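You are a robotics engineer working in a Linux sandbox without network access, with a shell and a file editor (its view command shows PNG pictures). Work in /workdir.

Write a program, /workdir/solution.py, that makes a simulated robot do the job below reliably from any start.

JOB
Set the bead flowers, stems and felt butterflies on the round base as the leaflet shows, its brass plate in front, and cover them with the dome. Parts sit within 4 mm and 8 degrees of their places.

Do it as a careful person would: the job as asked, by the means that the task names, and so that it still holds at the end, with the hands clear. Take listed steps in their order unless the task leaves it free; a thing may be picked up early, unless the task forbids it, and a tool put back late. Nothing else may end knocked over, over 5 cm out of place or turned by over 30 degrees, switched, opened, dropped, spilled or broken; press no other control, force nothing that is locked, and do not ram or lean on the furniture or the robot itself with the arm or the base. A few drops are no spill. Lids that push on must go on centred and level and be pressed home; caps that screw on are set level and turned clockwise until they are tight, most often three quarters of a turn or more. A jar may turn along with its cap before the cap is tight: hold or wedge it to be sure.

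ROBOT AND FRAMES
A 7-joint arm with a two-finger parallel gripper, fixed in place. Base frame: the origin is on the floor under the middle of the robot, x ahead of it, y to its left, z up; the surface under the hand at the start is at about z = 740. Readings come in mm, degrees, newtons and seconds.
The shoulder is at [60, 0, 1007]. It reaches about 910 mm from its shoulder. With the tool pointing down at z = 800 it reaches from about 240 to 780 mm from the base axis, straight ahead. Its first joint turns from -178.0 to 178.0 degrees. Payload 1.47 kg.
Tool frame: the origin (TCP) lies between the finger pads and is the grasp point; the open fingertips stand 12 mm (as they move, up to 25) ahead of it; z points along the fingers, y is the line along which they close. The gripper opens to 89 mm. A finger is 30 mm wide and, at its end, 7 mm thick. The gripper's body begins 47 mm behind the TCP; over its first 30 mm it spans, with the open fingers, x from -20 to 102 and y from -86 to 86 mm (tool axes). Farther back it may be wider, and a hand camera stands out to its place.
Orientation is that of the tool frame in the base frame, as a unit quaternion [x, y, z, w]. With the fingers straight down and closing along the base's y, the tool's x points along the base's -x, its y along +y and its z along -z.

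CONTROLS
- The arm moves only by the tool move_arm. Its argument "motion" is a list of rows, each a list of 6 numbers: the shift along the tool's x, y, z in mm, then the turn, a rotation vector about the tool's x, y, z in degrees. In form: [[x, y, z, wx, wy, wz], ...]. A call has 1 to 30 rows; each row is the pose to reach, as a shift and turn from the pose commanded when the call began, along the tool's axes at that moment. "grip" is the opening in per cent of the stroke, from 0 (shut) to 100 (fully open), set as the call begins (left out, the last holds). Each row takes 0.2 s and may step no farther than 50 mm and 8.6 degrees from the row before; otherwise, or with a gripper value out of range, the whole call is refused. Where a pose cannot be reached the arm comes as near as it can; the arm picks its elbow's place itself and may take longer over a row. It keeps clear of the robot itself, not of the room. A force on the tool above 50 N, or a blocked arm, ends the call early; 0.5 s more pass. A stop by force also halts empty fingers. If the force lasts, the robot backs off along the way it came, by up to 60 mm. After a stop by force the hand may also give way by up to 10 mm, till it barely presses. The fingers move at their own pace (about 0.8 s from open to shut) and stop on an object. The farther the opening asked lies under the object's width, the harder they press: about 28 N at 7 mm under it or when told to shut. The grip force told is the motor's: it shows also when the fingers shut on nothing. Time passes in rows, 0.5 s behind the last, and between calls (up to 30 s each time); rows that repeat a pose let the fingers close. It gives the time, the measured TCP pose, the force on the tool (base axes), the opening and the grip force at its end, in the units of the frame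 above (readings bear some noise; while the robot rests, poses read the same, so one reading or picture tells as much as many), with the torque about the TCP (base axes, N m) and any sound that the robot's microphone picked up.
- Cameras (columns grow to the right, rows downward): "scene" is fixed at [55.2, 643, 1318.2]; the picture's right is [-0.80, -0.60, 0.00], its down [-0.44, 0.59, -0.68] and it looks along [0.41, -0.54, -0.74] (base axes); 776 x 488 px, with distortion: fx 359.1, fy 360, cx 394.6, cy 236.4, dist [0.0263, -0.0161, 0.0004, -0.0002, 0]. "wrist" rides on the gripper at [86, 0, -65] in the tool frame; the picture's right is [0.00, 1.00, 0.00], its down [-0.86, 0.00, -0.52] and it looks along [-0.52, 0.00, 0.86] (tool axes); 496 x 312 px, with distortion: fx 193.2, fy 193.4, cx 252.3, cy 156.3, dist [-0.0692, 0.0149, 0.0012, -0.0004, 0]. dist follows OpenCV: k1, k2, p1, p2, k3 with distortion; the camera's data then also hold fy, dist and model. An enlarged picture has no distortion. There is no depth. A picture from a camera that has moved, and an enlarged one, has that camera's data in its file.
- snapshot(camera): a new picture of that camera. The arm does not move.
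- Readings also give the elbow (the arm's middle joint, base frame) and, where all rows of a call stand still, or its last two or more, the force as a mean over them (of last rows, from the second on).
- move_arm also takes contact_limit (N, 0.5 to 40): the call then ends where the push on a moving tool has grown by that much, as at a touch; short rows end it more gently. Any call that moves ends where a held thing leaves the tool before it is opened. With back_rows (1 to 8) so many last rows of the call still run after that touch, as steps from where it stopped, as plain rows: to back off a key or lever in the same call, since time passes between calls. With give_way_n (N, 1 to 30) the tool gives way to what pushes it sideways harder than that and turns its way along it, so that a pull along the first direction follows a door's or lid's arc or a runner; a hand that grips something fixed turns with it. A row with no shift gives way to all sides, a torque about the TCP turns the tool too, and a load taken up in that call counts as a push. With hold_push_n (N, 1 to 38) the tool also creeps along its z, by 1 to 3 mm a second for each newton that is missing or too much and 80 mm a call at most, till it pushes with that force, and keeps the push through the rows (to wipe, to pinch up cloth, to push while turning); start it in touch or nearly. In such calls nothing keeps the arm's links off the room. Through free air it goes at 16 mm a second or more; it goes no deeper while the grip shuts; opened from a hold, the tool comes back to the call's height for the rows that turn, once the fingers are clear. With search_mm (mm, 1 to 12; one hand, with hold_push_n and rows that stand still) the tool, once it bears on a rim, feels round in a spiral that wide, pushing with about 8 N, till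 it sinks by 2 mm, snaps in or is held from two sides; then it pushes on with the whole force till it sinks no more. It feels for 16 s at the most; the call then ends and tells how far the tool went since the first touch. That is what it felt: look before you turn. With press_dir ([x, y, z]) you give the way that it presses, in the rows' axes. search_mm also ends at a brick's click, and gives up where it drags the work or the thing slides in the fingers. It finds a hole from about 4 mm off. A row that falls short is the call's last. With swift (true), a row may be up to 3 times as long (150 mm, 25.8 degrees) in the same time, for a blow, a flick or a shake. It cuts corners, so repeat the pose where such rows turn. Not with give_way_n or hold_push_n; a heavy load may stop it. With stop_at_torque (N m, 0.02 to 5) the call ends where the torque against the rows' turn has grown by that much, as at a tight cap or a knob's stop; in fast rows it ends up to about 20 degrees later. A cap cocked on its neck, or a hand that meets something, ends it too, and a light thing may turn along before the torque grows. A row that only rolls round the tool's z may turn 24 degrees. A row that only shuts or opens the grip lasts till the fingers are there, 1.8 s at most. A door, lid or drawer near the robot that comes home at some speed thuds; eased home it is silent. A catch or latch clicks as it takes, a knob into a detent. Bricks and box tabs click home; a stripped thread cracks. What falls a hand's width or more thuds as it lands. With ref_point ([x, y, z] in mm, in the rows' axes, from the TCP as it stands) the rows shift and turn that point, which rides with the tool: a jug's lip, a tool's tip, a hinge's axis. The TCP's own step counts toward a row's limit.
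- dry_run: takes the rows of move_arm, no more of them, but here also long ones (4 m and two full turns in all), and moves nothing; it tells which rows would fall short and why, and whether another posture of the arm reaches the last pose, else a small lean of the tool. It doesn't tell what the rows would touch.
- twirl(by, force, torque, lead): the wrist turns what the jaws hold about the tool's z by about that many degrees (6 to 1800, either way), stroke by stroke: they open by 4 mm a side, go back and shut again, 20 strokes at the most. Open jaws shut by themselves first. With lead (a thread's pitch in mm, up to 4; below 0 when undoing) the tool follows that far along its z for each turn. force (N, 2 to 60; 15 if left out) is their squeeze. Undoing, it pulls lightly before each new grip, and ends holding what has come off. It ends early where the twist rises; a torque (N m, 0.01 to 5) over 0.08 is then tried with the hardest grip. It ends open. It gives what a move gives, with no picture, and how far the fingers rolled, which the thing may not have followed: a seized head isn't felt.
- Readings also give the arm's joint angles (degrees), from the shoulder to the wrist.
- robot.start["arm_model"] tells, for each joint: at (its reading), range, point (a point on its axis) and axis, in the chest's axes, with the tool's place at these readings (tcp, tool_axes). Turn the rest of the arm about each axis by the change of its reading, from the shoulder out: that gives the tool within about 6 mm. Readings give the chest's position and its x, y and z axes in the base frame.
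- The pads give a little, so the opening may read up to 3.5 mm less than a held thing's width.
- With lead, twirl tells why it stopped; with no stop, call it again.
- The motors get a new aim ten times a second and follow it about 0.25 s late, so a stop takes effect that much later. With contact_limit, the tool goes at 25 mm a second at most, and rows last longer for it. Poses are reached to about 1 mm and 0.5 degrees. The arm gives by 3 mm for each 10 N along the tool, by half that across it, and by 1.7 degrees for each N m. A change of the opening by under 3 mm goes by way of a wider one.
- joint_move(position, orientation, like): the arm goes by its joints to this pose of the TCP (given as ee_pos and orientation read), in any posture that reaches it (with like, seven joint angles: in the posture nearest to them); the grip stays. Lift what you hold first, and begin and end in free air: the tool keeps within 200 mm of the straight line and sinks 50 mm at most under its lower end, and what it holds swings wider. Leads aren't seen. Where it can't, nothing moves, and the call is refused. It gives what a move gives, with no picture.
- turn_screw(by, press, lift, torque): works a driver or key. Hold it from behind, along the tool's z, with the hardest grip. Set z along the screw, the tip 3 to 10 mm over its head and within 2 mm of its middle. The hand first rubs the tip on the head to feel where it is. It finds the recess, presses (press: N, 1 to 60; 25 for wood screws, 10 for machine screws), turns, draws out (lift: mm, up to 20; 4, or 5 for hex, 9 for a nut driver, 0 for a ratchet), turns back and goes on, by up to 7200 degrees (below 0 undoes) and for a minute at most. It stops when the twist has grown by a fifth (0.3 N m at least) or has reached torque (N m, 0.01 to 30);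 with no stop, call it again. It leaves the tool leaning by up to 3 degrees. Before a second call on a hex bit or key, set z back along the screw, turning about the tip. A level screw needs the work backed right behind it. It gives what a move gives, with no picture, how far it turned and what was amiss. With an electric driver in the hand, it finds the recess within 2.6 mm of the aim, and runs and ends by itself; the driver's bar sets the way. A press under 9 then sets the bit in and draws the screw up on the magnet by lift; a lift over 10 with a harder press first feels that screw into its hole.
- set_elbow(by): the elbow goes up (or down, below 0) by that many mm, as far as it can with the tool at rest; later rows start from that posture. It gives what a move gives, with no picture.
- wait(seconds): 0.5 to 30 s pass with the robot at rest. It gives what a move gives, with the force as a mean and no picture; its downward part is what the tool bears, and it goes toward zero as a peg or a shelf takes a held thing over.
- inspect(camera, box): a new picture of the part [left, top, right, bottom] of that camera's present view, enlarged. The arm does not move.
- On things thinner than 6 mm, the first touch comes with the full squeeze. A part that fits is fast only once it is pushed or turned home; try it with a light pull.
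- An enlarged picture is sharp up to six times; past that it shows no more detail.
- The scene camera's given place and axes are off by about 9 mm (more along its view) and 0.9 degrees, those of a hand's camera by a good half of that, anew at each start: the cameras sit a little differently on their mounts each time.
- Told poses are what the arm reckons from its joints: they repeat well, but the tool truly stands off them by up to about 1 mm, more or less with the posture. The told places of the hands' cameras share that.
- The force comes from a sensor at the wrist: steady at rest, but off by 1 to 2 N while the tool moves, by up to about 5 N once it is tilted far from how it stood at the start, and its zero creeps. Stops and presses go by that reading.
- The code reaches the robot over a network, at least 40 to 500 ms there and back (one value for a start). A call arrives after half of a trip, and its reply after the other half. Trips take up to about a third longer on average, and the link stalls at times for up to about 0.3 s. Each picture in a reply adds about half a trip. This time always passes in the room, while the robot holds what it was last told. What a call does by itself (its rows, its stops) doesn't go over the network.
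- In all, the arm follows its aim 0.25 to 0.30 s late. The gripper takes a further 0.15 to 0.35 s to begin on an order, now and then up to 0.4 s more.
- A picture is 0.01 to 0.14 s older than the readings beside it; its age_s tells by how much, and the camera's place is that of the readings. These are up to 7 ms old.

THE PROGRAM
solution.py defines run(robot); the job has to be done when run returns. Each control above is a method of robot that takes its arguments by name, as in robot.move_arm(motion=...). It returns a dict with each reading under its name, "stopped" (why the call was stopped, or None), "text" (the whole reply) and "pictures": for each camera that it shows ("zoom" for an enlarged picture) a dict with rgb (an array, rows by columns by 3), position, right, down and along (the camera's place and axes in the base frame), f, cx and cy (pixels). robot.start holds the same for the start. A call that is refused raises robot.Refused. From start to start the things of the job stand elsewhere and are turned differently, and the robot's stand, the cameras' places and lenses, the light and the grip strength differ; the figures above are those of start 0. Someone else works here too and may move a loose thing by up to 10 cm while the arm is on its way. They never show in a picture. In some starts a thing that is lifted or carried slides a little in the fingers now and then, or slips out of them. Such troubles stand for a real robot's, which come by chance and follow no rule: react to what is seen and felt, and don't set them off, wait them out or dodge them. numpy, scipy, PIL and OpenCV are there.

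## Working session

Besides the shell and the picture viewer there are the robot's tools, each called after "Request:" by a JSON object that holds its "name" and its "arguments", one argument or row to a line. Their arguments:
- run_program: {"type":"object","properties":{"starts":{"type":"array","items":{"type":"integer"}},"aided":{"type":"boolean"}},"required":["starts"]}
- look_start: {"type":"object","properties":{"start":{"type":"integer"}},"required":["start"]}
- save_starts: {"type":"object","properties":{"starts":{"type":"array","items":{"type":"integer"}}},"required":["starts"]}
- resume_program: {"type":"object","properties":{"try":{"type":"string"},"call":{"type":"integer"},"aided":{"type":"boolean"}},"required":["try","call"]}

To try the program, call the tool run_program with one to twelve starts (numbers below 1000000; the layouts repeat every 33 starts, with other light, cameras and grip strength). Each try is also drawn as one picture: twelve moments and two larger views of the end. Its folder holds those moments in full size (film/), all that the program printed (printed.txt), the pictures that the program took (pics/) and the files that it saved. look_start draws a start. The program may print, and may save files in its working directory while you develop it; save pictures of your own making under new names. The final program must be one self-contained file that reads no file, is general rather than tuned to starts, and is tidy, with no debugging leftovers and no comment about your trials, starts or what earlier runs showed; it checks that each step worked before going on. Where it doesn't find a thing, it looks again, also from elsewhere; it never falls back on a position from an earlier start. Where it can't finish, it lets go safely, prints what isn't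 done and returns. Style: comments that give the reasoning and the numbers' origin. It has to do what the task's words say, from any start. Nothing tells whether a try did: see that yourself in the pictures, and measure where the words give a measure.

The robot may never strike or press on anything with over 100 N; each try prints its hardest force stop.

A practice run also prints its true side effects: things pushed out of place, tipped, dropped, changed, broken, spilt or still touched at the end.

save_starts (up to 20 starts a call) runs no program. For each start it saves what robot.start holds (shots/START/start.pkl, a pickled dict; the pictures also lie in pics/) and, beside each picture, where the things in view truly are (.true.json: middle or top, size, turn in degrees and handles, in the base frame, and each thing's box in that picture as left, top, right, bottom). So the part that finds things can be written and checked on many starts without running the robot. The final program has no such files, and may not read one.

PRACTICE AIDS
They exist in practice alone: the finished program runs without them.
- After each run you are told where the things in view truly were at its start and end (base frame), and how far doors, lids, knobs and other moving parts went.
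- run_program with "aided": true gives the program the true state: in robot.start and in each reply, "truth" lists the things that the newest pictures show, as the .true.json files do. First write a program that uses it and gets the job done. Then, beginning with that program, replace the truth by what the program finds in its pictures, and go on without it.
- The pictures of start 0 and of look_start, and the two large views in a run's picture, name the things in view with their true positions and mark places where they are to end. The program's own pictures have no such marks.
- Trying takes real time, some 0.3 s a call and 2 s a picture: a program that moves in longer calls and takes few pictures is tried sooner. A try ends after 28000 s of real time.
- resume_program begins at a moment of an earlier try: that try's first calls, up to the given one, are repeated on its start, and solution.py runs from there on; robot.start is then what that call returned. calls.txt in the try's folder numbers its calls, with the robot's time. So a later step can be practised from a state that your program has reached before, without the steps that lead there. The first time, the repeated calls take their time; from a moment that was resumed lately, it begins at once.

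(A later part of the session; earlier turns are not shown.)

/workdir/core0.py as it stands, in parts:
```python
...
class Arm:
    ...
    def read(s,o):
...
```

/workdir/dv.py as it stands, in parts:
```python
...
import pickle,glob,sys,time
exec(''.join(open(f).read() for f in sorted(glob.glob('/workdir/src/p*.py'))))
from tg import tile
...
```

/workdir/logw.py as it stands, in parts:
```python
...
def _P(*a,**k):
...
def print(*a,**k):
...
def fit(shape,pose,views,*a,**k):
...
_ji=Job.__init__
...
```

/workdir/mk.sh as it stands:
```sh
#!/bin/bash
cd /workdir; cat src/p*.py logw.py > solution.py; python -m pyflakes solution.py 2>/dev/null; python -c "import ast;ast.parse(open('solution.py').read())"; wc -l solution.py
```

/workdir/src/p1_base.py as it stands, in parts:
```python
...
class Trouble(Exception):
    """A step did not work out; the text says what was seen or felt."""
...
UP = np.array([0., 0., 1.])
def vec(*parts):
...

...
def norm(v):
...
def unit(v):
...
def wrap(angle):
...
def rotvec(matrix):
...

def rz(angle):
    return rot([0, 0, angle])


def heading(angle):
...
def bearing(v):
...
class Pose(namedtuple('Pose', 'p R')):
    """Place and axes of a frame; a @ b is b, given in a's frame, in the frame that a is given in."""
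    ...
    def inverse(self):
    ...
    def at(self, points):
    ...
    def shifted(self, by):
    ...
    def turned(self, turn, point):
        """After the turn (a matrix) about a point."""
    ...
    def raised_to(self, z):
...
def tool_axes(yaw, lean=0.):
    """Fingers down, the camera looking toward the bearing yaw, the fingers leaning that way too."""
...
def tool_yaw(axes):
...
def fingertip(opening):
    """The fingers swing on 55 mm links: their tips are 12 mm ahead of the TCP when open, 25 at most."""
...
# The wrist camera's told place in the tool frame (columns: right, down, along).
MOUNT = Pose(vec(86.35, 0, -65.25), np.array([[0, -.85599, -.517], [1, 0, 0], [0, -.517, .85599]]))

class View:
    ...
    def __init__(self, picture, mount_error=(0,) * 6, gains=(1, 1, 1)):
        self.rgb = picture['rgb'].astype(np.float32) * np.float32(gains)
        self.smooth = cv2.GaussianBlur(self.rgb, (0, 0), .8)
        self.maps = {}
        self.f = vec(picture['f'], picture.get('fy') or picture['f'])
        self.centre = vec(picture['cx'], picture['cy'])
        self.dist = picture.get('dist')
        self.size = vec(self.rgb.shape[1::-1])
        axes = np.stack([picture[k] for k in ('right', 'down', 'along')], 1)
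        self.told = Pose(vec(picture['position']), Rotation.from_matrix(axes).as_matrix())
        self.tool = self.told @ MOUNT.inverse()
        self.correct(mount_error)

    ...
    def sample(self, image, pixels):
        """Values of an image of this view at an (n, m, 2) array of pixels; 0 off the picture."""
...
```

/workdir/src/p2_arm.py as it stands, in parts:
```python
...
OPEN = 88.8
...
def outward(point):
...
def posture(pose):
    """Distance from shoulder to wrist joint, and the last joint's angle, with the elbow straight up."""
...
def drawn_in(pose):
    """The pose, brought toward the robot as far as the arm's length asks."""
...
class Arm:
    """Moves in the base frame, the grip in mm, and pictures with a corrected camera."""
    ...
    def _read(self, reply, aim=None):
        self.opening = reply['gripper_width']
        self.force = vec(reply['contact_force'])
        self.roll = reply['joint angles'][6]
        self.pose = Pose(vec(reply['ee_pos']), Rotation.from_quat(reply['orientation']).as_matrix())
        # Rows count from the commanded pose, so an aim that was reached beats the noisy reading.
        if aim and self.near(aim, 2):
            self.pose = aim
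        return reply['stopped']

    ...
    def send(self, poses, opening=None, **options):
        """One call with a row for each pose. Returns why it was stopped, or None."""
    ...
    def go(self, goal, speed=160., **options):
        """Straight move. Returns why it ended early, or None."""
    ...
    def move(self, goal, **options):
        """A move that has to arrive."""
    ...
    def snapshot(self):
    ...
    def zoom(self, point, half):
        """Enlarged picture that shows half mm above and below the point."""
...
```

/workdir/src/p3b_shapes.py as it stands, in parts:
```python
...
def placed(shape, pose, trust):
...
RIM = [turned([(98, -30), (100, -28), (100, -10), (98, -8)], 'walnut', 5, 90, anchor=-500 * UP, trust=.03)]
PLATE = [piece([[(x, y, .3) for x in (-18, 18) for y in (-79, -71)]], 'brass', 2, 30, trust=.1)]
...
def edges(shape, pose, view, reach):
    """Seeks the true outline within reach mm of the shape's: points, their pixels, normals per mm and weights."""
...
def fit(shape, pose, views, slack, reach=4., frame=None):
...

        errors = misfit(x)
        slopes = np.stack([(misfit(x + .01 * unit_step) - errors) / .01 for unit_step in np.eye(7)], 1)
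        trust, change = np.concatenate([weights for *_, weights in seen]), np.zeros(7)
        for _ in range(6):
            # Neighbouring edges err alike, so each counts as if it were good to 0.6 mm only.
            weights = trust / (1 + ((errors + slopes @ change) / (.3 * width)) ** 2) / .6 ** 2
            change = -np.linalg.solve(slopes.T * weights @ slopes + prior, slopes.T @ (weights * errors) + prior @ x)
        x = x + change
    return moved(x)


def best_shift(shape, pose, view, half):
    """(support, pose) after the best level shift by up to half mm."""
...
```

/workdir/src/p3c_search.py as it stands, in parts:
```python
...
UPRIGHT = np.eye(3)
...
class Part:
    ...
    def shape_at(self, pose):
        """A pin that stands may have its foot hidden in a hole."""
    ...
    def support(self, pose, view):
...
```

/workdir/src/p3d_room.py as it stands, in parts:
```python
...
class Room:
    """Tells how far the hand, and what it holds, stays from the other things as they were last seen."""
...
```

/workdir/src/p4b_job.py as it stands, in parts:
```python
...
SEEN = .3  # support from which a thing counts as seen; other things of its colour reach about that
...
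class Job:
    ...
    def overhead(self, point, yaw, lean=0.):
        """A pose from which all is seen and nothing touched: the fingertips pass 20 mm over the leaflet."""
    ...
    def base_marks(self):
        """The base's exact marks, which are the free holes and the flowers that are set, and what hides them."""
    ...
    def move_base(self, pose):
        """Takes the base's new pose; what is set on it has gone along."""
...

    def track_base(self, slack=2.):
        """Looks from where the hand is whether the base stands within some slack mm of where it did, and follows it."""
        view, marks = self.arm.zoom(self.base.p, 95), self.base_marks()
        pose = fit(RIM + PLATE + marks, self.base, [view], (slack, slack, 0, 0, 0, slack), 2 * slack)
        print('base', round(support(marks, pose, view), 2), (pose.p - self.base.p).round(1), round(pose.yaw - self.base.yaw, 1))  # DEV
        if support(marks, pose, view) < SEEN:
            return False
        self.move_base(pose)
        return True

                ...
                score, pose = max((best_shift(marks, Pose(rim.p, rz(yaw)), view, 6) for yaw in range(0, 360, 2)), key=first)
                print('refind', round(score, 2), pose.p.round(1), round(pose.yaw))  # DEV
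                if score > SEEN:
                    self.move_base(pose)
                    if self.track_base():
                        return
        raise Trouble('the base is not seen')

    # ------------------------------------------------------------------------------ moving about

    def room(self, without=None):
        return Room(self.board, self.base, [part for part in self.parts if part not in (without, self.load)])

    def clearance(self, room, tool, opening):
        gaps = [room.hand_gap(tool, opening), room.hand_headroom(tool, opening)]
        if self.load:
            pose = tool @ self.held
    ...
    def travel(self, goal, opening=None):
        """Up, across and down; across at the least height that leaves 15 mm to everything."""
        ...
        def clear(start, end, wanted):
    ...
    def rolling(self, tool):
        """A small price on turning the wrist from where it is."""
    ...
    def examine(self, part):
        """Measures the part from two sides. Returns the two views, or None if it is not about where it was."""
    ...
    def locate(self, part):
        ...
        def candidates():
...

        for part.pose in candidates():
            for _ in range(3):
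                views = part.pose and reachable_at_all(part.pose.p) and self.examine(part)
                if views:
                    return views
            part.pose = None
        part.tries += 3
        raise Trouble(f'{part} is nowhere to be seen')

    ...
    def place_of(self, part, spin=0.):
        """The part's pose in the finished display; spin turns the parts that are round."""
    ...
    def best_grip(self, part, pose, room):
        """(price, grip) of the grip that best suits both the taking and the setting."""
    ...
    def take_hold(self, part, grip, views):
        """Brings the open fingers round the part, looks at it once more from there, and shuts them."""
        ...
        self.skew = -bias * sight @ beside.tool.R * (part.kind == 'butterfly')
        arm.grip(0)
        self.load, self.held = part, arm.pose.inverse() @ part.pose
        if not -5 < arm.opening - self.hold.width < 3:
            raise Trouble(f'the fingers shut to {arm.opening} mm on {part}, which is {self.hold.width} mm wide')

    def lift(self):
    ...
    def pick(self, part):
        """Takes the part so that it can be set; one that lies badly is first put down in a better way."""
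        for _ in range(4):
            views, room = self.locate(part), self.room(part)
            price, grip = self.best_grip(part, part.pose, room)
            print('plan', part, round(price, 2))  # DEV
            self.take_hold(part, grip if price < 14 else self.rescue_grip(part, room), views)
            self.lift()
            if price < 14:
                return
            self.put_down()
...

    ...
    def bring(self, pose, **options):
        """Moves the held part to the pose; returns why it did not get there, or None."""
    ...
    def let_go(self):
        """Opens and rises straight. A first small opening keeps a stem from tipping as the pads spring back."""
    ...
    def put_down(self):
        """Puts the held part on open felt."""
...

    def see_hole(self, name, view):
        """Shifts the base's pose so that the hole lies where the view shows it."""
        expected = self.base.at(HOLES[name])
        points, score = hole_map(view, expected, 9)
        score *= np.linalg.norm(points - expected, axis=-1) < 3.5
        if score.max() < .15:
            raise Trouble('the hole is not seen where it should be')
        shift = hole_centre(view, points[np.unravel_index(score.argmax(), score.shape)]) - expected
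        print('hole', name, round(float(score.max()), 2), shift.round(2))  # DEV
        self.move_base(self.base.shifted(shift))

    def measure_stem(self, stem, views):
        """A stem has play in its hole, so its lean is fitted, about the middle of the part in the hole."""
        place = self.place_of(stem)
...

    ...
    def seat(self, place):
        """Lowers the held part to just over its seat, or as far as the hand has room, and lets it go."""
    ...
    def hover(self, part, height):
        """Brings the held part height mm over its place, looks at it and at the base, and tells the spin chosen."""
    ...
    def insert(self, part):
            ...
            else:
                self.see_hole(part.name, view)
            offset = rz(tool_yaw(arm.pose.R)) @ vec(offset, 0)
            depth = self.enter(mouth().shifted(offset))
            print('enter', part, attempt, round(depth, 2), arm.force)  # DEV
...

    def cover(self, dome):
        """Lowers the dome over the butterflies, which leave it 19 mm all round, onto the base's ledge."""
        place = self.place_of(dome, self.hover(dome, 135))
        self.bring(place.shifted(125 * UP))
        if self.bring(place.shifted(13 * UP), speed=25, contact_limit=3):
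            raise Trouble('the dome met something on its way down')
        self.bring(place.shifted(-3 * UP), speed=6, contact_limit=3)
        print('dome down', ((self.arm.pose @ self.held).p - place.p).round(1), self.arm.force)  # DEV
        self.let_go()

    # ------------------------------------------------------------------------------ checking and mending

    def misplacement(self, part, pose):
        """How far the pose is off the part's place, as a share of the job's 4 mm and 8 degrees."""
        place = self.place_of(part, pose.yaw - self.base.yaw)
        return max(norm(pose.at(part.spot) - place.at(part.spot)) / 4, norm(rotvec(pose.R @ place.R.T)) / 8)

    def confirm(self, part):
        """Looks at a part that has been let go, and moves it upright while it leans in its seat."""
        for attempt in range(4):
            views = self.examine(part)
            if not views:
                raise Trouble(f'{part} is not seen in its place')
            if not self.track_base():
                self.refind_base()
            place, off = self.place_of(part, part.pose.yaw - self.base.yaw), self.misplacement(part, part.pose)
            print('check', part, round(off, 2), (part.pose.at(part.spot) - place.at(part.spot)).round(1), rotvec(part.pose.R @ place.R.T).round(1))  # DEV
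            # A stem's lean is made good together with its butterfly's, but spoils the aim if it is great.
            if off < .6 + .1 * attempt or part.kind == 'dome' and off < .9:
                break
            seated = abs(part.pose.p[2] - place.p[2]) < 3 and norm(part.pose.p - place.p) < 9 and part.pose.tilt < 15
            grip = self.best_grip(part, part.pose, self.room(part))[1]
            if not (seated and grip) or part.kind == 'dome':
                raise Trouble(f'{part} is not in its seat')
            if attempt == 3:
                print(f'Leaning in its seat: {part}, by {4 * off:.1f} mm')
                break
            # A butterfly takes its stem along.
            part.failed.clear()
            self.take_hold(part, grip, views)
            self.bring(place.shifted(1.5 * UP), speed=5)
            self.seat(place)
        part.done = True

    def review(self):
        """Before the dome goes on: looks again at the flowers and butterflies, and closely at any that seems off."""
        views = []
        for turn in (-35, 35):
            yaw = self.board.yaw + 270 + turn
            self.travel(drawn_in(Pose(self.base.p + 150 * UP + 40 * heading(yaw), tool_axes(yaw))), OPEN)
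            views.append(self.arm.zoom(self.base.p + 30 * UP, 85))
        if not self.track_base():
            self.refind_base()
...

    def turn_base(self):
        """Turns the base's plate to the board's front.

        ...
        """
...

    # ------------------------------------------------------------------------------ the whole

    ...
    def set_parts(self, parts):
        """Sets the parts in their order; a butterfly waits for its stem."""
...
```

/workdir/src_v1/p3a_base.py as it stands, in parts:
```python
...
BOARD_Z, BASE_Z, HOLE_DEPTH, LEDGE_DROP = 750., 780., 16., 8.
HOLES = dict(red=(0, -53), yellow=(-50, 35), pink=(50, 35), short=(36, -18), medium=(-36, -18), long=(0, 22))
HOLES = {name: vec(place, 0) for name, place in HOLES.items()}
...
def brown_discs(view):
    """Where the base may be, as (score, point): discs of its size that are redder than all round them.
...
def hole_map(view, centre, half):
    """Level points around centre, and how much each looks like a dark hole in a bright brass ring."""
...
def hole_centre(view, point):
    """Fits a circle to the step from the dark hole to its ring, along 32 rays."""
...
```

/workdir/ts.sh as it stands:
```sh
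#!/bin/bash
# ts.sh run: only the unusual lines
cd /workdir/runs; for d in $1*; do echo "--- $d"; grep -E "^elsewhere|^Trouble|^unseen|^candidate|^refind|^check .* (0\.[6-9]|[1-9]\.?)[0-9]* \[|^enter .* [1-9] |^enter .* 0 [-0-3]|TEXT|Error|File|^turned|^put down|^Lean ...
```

```bash
cd /workdir; grep -E "^exp|^base" runs/016_start4/trace.txt | cut -c1-170; tail -22 runs/016_start4/trace.txt | grep "^  \[" | cut -c1-150
```

```text
base 0.88 [-0.4 -0.4  0. ] -0.8
exp 1 2 -1 2.5 0
exp   0 turn -0.8 shift(tool) [ 0.3 -0.5] F(tool) [ 0.3 -0.  -0.8] T [0.02, 0.05, 0.02] 72.8 [(0, 764.0), (0, 764.0)]
exp   5 turn 2.2 shift(tool) [ 0.3 -0.5] F(tool) [-1.3  0.1 -3. ] T [0.05, -0.03, 0.39] 73.2 [(5, 763.0), (6, 763.0)]
exp   10 turn 8.2 shift(tool) [ 2.4 -0.1] F(tool) [ 0.1 -0.2 -4.8] T [0.02, 0.05, 0.51] 73.2 [(2, 764.0), (3, 764.0)]
exp   15 turn 13.2 shift(tool) [1.5 0. ] F(tool) [-0.7  1.  -5.3] T [0.03, 0.0, 0.5] 73.5 [(1, 764.0), (2, 764.0)]
exp   20 turn 18.2 shift(tool) [1.  1.3] F(tool) [-1.   0.3 -5.5] T [0.0, 0.05, 0.51] 73.5 [(1, 764.0), (2, 764.0)]
exp   25 turn 23.2 shift(tool) [1.7 2. ] F(tool) [-0.2  0.3 -6.3] T [0.06, 0.16, 0.5] 73.5 [(0, 764.0), (3, 764.0)]
exp   30 turn 28.2 shift(tool) [1.8 1.9] F(tool) [-0.5 -0.2 -5. ] T [0.1, 0.04, 0.45] 73.2 [(0, 764.0), (3, 764.0)]
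exp   35 turn 32.2 shift(tool) [1.9 3.1] F(tool) [-0.9 -0.8 -5.5] T [-0.05, 0.08, 0.52] 73.5 [(1, 764.0), (5, 763.0)]
base 0.89 [ 0.1 -0.1  0. ] -0.3
exp 1 2 1 1.0 0
exp   0 turn 0.3 shift(tool) [-0.  -0.1] F(tool) [ 0.5  0.1 -0.2] T [-0.06, 0.04, 0.0] 72.8 [(0, 764.0), (0, 764.0)]
exp   5 turn 2.3 shift(tool) [0.3 0.8] F(tool) [ 0.8  0.6 -3.7] T [0.06, 0.09, -0.43] 73.2 [(5, 763.0), (6, 763.0)]
exp   10 turn 8.3 shift(tool) [-1.7  1.3] F(tool) [ 1.5  0.2 -3.6] T [0.05, 0.03, -0.43] 73.2 [(3, 764.0), (2, 764.0)]
exp   15 turn 13.3 shift(tool) [-1.7  2.1] F(tool) [ 1.8  0.6 -3.1] T [0.0, 0.01, -0.4] 73.2 [(1, 764.0), (1, 764.0)]
exp   20 turn 17.3 shift(tool) [-1.8  3. ] F(tool) [ 1.   1.2 -4.2] T [0.03, 0.06, -0.47] 73.2 [(2, 764.0), (1, 764.0)]
exp   25 turn 22.3 shift(tool) [-2.1  3.8] F(tool) [ 1.8  0.4 -3.9] T [0.0, 0.01, -0.47] 73.2 [(3, 764.0), (0, 764.0)]
exp   30 turn 26.3 shift(tool) [-2.5  4.6] F(tool) [ 1.  -0.8 -4.6] T [0.06, -0.02, -0.47] 73.2 [(3, 764.0), (1, 764.0)]
exp   35 turn 28.3 shift(tool) [-4.3  6.1] F(tool) [ 3.1 -2.  -2.5] T [0.08, 0.1, -0.18] 73.2 [(1, 764.0), (1, 764.0)]
  [26] move 2 t=222.0 p=[375.9, 482.5, 799.9] F=[0.4, 1.8, 3.9] w=73.2 j=[33, 36, 27, 101, -21, 49, -21] contact_limit=15 
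  [27] move 2 t=223.0 p=[372.8, 480.9, 799.7] F=[-0.9, 0.9, 4.6] w=73.2 j=[32, 35, 28, 102, -22, 48, -25] contact_limit=15 
  [28] move 2 t=224.1 p=[367.8, 480.0, 798.0] F=[-2.6, 2.6, 2.5] w=73.2 j=[31, 35, 30, 103, -22, 48, -31] contact_limit=15 
  [29] move 2 t=225.1 p=[371.5, 477.8, 798.0] F=[-0.1, -0.2, 0.9] w=72.8 j=[32, 35, 28, 103, -21, 48, -25] 
  [30] wait 0 t=226.2 p=[371.9, 478.1, 798.0] F=[0.0, -0.1, 0.6] w=72.8 j=[32, 35, 28, 103, -21, 48, -25] seconds=0.5 
```

```bash
cd /workdir && cat > ed.py <<'E'
def sub(f,a,b):
    f='/workdir/src/'+f+'.py'; s=open(f).read(); assert s.count(a)==1,(f,a,s.count(a)); open(f,'w').write(s.replace(a,b))
def between(f,a,z,b):
    f='/workdir/src/'+f+'.py'; s=open(f).read(); assert s.count(a)==1,(f,a,s.count(a)); i=s.index(a); j=s.index(z,i+1); open(f,'w').write(s[:i]+b+s[j:])
E
python - <<'E'
from ed import *
sub('p1_base','''def rz(angle):''','''def trued(matrix):
    """The nearest exact rotation; rounding errors would else grow with each product."""
    return Rotation.from_matrix(matrix).as_matrix()


def rz(angle):''')
sub('p1_base','''np.array([[0, -.85599, -.517], [1, 0, 0], [0, -.517, .85599]]))''','''trued([[0, -.85599, -.517], [1, 0, 0], [0, -.517, .85599]]))''')
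sub('p1_base','''Rotation.from_matrix(axes).as_matrix())
        self.tool''','''trued(axes))
        self.tool''')
sub('p3b_shapes','''        x = x + change
    return moved(x)
''','''        x = x + change
    return Pose(moved(x).p, trued(moved(x).R))
''')
sub('p2_arm','''        self.force = vec(reply['contact_force'])
''','''        self.force, self.torque = vec(reply['contact_force']), vec(reply['wrist_torque'])
''')
between('p4b_job','    def track_base(','    # ------------------------------------------------------------------------------ moving about','''    def track_base(self, moved=False):
        """Looks from where the hand is whether the base stands within a few mm of where it should, and follows it.

        With few marks in view a fit wanders by a mm or two. So unless the base is known to have moved,
        the new pose is taken only if it matches clearly better.
        """
        view, marks, slack = self.arm.zoom(self.base.p, 95), self.base_marks(), 4 if moved else 2
        pose = fit(RIM + PLATE + marks, self.base, [view], (slack, slack, 0, 0, 0, slack), 2 * slack)
        before, after = support(marks, self.base, view), support(marks, pose, view)
        print('base', round(before, 2), round(after, 2), (pose.p - self.base.p).round(1), round(wrap(pose.yaw - self.base.yaw), 1))  # DEV
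        if max(before, after) < 1.45 * SEEN:
            return False
        if after > before + .1 * (not moved):
            self.move_base(pose)
        return True

    def refind_base(self):
        """Finds a base that may have been moved from above: its rim gives the middle, its marks the turn."""
        for roll in (0, 60, -60):
            self.travel(self.overhead(self.base.p, outward(self.base.p) + 180 + roll, -15))
            for _, point in brown_discs(self.arm.snapshot())[:2]:
                view, marks = self.arm.zoom(point, 125), PLATE + self.base_marks()
                rim = fit([RIM[0]._replace(trust=1)], Pose(vec(point[:2], self.base.p[2]), UPRIGHT), [view],
                          (15, 15, 0, 0, 0, 0), 16)
                score, pose = max((best_shift(marks, Pose(rim.p, rz(yaw)), view, 6) for yaw in range(0, 360, 2)), key=first)
                print('refind', round(score, 2), pose.p.round(1), round(pose.yaw))  # DEV
                if score > SEEN:
                    moved = score > support(marks, self.base, view) + .1
                    if moved:
                        self.move_base(pose)
                    if self.track_base(moved):
                        return
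        raise Trouble('the base is not seen')

''')
sub('p4b_job','''        arm.grip(0)
        self.load, self.held = part, arm.pose.inverse() @ part.pose
        if not -5 < arm.opening - self.hold.width < 3:
            raise Trouble(f'the fingers shut to {arm.opening} mm on {part}, which is {self.hold.width} mm wide')
''','''        arm.grip(0)
        if not -5 < arm.opening - self.hold.width < 3:
            raise Trouble(f'the fingers shut to {arm.opening} mm on {part}, which is {self.hold.width} mm wide')
        self.load, self.held = part, arm.pose.inverse() @ part.pose
''')
between('p4b_job','    def see_hole(','    def measure_stem(','''    def see_hole(self, name, view):
        """Shifts the base's pose so that the hole lies where the view shows it; tells whether it is there."""
        expected = self.base.at(HOLES[name])
        points, score = hole_map(view, expected, 9)
        score *= np.linalg.norm(points - expected, axis=-1) < 3.5
        if score.max() < .15:
            return False
        shift = hole_centre(view, points[np.unravel_index(score.argmax(), score.shape)]) - expected
        print('hole', name, round(float(score.max()), 2), shift.round(2))  # DEV
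        self.move_base(self.base.shifted(shift))
        return True

''')
sub('p4b_job','''            else:
                self.see_hole(part.name, view)
''','''            elif not self.see_hole(part.name, view):
                self.refind_base()
                spin = self.hover(part, 70)
                continue
''')
between('p4b_job','    def cover(','    # ------------------------------------------------------------------------------ checking','''    def cover(self, dome):
        """Lowers the dome over the butterflies, which leave it 19 mm all round, onto the base's ledge."""
        arm, place = self.arm, self.place_of(dome, self.hover(dome, 135))
        self.bring(place.shifted(125 * UP))
        if self.bring(place.shifted(13 * UP), speed=25, contact_limit=3):
            raise Trouble('the dome met something on its way down')
        for _ in range(6):
            hanging = arm.torque
            self.bring(place.shifted(-3 * UP), speed=6, contact_limit=4)
            print('dome down', ((arm.pose @ self.held).p - place.p).round(1), arm.force, arm.torque - hanging)  # DEV
            if (arm.pose @ self.held).p[2] < place.p[2] + LEDGE_DROP / 3:
                return self.let_go()
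            # The rim stands on the platform, 8 mm higher. The torque tells on which side, and that way it must go.
            side = unit(np.cross(UP, arm.torque - hanging))
            self.held = self.held.shifted(-3 * side @ arm.pose.R)
            self.bring(place.shifted(13 * UP), speed=15)
        raise Trouble('the dome does not go down onto the ledge')

''')
between('p4b_job','    def misplacement(','    def turn_base(','''    def misplacement(self, part, pose):
        """How far the pose is off the part's place, as a share of the job's 4 mm and 8 degrees."""
        place = self.place_of(part, pose.yaw - self.base.yaw)
        shift = pose.at(part.spot) - place.at(part.spot)
        if part.kind in ('flower', 'dome'):
            # These cannot come down so far anywhere but in their seats, so their height tells the most.
            shift[:2] /= 1.5
        return max(norm(shift) / 4, norm(rotvec(pose.R @ place.R.T)) / 8)

    def confirm(self, part):
        """Looks at a part that has been let go, and moves it upright while it leans in its seat."""
        for attempt in range(6):
            views = self.examine(part)
            if not views:
                raise Trouble(f'{part} is not seen in its place')
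            if not self.track_base():
                self.refind_base()
            place, off = self.place_of(part, part.pose.yaw - self.base.yaw), self.misplacement(part, part.pose)
            print('check', part, round(off, 2), (part.pose.at(part.spot) - place.at(part.spot)).round(1), rotvec(part.pose.R @ place.R.T).round(1))  # DEV
            if part.kind in ('flower', 'dome'):
                if off > .9:
                    raise Trouble(f'{part} is not in its seat')
                break
            # A stem stands on its flat foot, or it tips over to the hole's wall, by some 4 degrees.
            if off < .6 + .06 * attempt:
                break
            seated = abs(part.pose.p[2] - place.p[2]) < 3 and norm(part.pose.p - place.p) < 9 and part.pose.tilt < 15
            grip = self.best_grip(part, part.pose, self.room(part))[1]
            if not (seated and grip):
                raise Trouble(f'{part} is not in its seat')
            if attempt == 5:
                print(f'Leaning in its seat: {part}, by {4 * off:.1f} mm')
                break
            # A butterfly takes its stem along.
            self.take_hold(part, grip, views)
            part.failed.clear()
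            self.bring(place.shifted(1.5 * UP), speed=5)
            self.seat(place)
        part.done = True

    def doubtful(self):
        """The set flowers and butterflies that seem off, in pictures of the whole display from three sides."""
        dome, views = self.parts[-1], []
        for turn in (-50, 0, 50):
            yaw = self.board.yaw + 270 + turn
            self.travel(drawn_in(Pose(self.base.p + (190 if dome.done else 150) * UP + 40 * heading(yaw), tool_axes(yaw))), OPEN)
            views.append(self.arm.zoom(self.base.p + 30 * UP, 85))
        if not self.track_base():
            self.refind_base()
            return [part for part in self.parts if part.done and part.kind in ('flower', 'butterfly')] * (not dome.done)
        found, shown = [], [part for part in self.parts[:-1] if part.done]
        for part in shown:
            if part.kind != 'stem':
                others = [other for other in self.parts if other.done and other is not part]
                shape = part.shape_at(part.pose) + [one for other in others
                                                    for one in placed(other.shape, part.pose.inverse() @ other.pose, 0)]
                # A butterfly can only have tipped over with its stem, about the middle of the hole.
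                pivot = Pose(self.place_of(part.stem or part).p + 8 * UP, UPRIGHT)
                pose = fit(shape, part.pose, views, (.3, .3, .3, 3, 3, 3) if part.stem else (1, 1, 1, 0, 0, 0), 6, pivot)
                scores = [support(shape, pose, view) for view in views]
                print('review', part, np.round(scores, 2), round(self.misplacement(part, pose), 2))  # DEV
                if max(scores) < SEEN or self.misplacement(part, pose) > .85:
                    found.append(part)
        return found

    def review(self):
        """Looks whether what is set still stands. What seems off is looked at closely, for which the dome comes off."""
        parts, dome = self.doubtful(), self.parts[-1]
        if parts and dome.done:
            dome.done = False
            self.pick(dome)
            self.put_down()
        for part in parts:
            part.done = False
            self.confirm(part)

''')
between('p4b_job','    def turn_base(','    # ------------------------------------------------------------------------------ the whole','''    def spanner(self, pair, turn):
        """(price, rows, opening) of a stroke that turns the base by means of this pair of flowers.

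        The base is too wide to grip. The open fingers' edges push the two heads in opposite ways instead,
        like a pin spanner. The first and the last row stand 6 degrees back from the heads.
        """
        one, other = (self.place_of(flower).raised_to(self.base.p[2]).p for flower in pair)
        # A head lies half a finger's width and its own radius beside the middle of a finger's 7 mm edge.
        middle, half, beside, way = (one + other) / 2, norm(one - other) / 2, 15 + 15.2, np.sign(turn)
        opening = 2 * (np.sqrt(half ** 2 - beside ** 2) - 3.5)
        yaw = bearing(one - other) - 90 - way * np.degrees(np.arcsin(beside / half))
        touch = Pose(middle + (fingertip(opening) + 2) * UP, tool_axes(yaw))
        # The fingers also bear down on the heads, which draws the point that the base turns about toward them.
        pivot = self.base.p + .2 * (middle - self.base.p)
        rows = [touch.turned(rz(angle), pivot) for angle in np.linspace(0, turn, int(abs(turn) / 2) + 2)]
        rows = [rows[0].turned(rz(-6 * way), middle), *rows, rows[-1], rows[-1].turned(rz(-6 * way), rows[-1].p)]
        room = Room(self.board, self.base, [part for part in self.parts if not (part.kind == 'flower' and part.done)])
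        price = max(room.price(row, opening, 30) + 9 * (abs(posture(row)[1]) > 168) for row in rows)
        return price + self.rolling(rows[0]) + norm(pivot - self.base.p), rows, opening

    def turn_base(self):
        """Turns the base's plate to the board's front, in strokes so short that the heads stay on the fingers' edges."""
        arm, flowers = self.arm, [part for part in self.parts if part.kind == 'flower' and part.done]
        for _ in range(16):
            turn = wrap(self.board.yaw - self.base.yaw)
            if abs(turn) < 3:
                return
            # The flowers' play in their holes takes up the first 3 degrees.
            stroke = np.clip(turn, -20, 20)
            options = [self.spanner(pair, stroke + 3 * np.sign(turn)) for pair in permutations(flowers, 2)]
            price, rows, opening = min(options, key=first, default=(np.inf, None, None))
            if price == np.inf:
                raise Trouble('the hand has no room to turn the base')
            self.travel(rows[0].shifted(20 * UP), opening)
            if arm.go(rows[0], speed=20, contact_limit=4):
                arm.move(arm.pose.shifted(25 * UP), speed=40)
                self.refind_base()
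                continue
            arm.send(rows[1:], contact_limit=20)
            print('turned', round(stroke), arm.force)  # DEV
            arm.move(arm.pose.shifted(25 * UP), speed=40)
            self.move_base(self.base.turned(rz(stroke), self.base.p))
            self.travel(drawn_in(Pose(self.base.p + 110 * UP + 50 * heading(tool_yaw(arm.pose.R)), arm.pose.R)))
            if not self.track_base(moved=True):
                self.refind_base()
        raise Trouble('the base does not turn')

''')
sub('p4b_job','''        for _ in range(3):
            self.set_parts(self.parts[:-1])
            if self.attempt(self.review):
                break
        self.set_parts(self.parts)
''','''        for _ in range(4):
            self.set_parts(self.parts[:-1])
            if self.attempt(self.review):
                self.set_parts(self.parts)
                if self.attempt(self.review) and self.parts[-1].done:
                    break
        self.set_parts(self.parts)
''')
E
cat >> logw.py <<'E'
# --- drop hook: /workdir/drops.txt holds "<number of parts to drop> <seed> [names]"
import random as _rnd
_send=Arm.send
_DROP={}
def _jinit2(self,robot,_ji=Job.__init__):
    global _JOB
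    _ji(self,robot); _JOB=self
    try: words=open('/workdir/drops.txt').read().split()
    except OSError: words=[]
    if words:
        g=_rnd.Random(int(words[1])+int(robot.start['pictures']['wrist']['rgb'].sum()))
        for n in g.sample(words[2:] or [p.name for p in self.parts[:-1]],int(words[0])): _DROP[n]=[g.uniform(15,260),0.]
        _P('DROP plan',_DROP)
Job.__init__=_jinit2
def _dsend(self,poses,opening=None,**o):
    part=_JOB.load; d=part and _DROP.get(part.name)
    if d and opening is None:
        last=self.pose.p
        for i,q in enumerate(poses):
            d[1]+=norm(q.p-last); last=q.p
            if d[1]>d[0]:
                del _DROP[part.name]
                s=_send(self,poses[:i+1],None,**o)
                _send(self,[self.pose],min(self.opening+8,OPEN)); _send(self,[self.pose],0)
                _P('DROP',part,'at',self.pose.p.round(),'board',_JOB.board.inverse().at(self.pose.p).round())
                return 'the held thing left the tool'
    return _send(self,poses,opening,**o)
Arm.send=_dsend
E
rm -f drops.txt; ./mk.sh
```

```text
1867 solution.py
```

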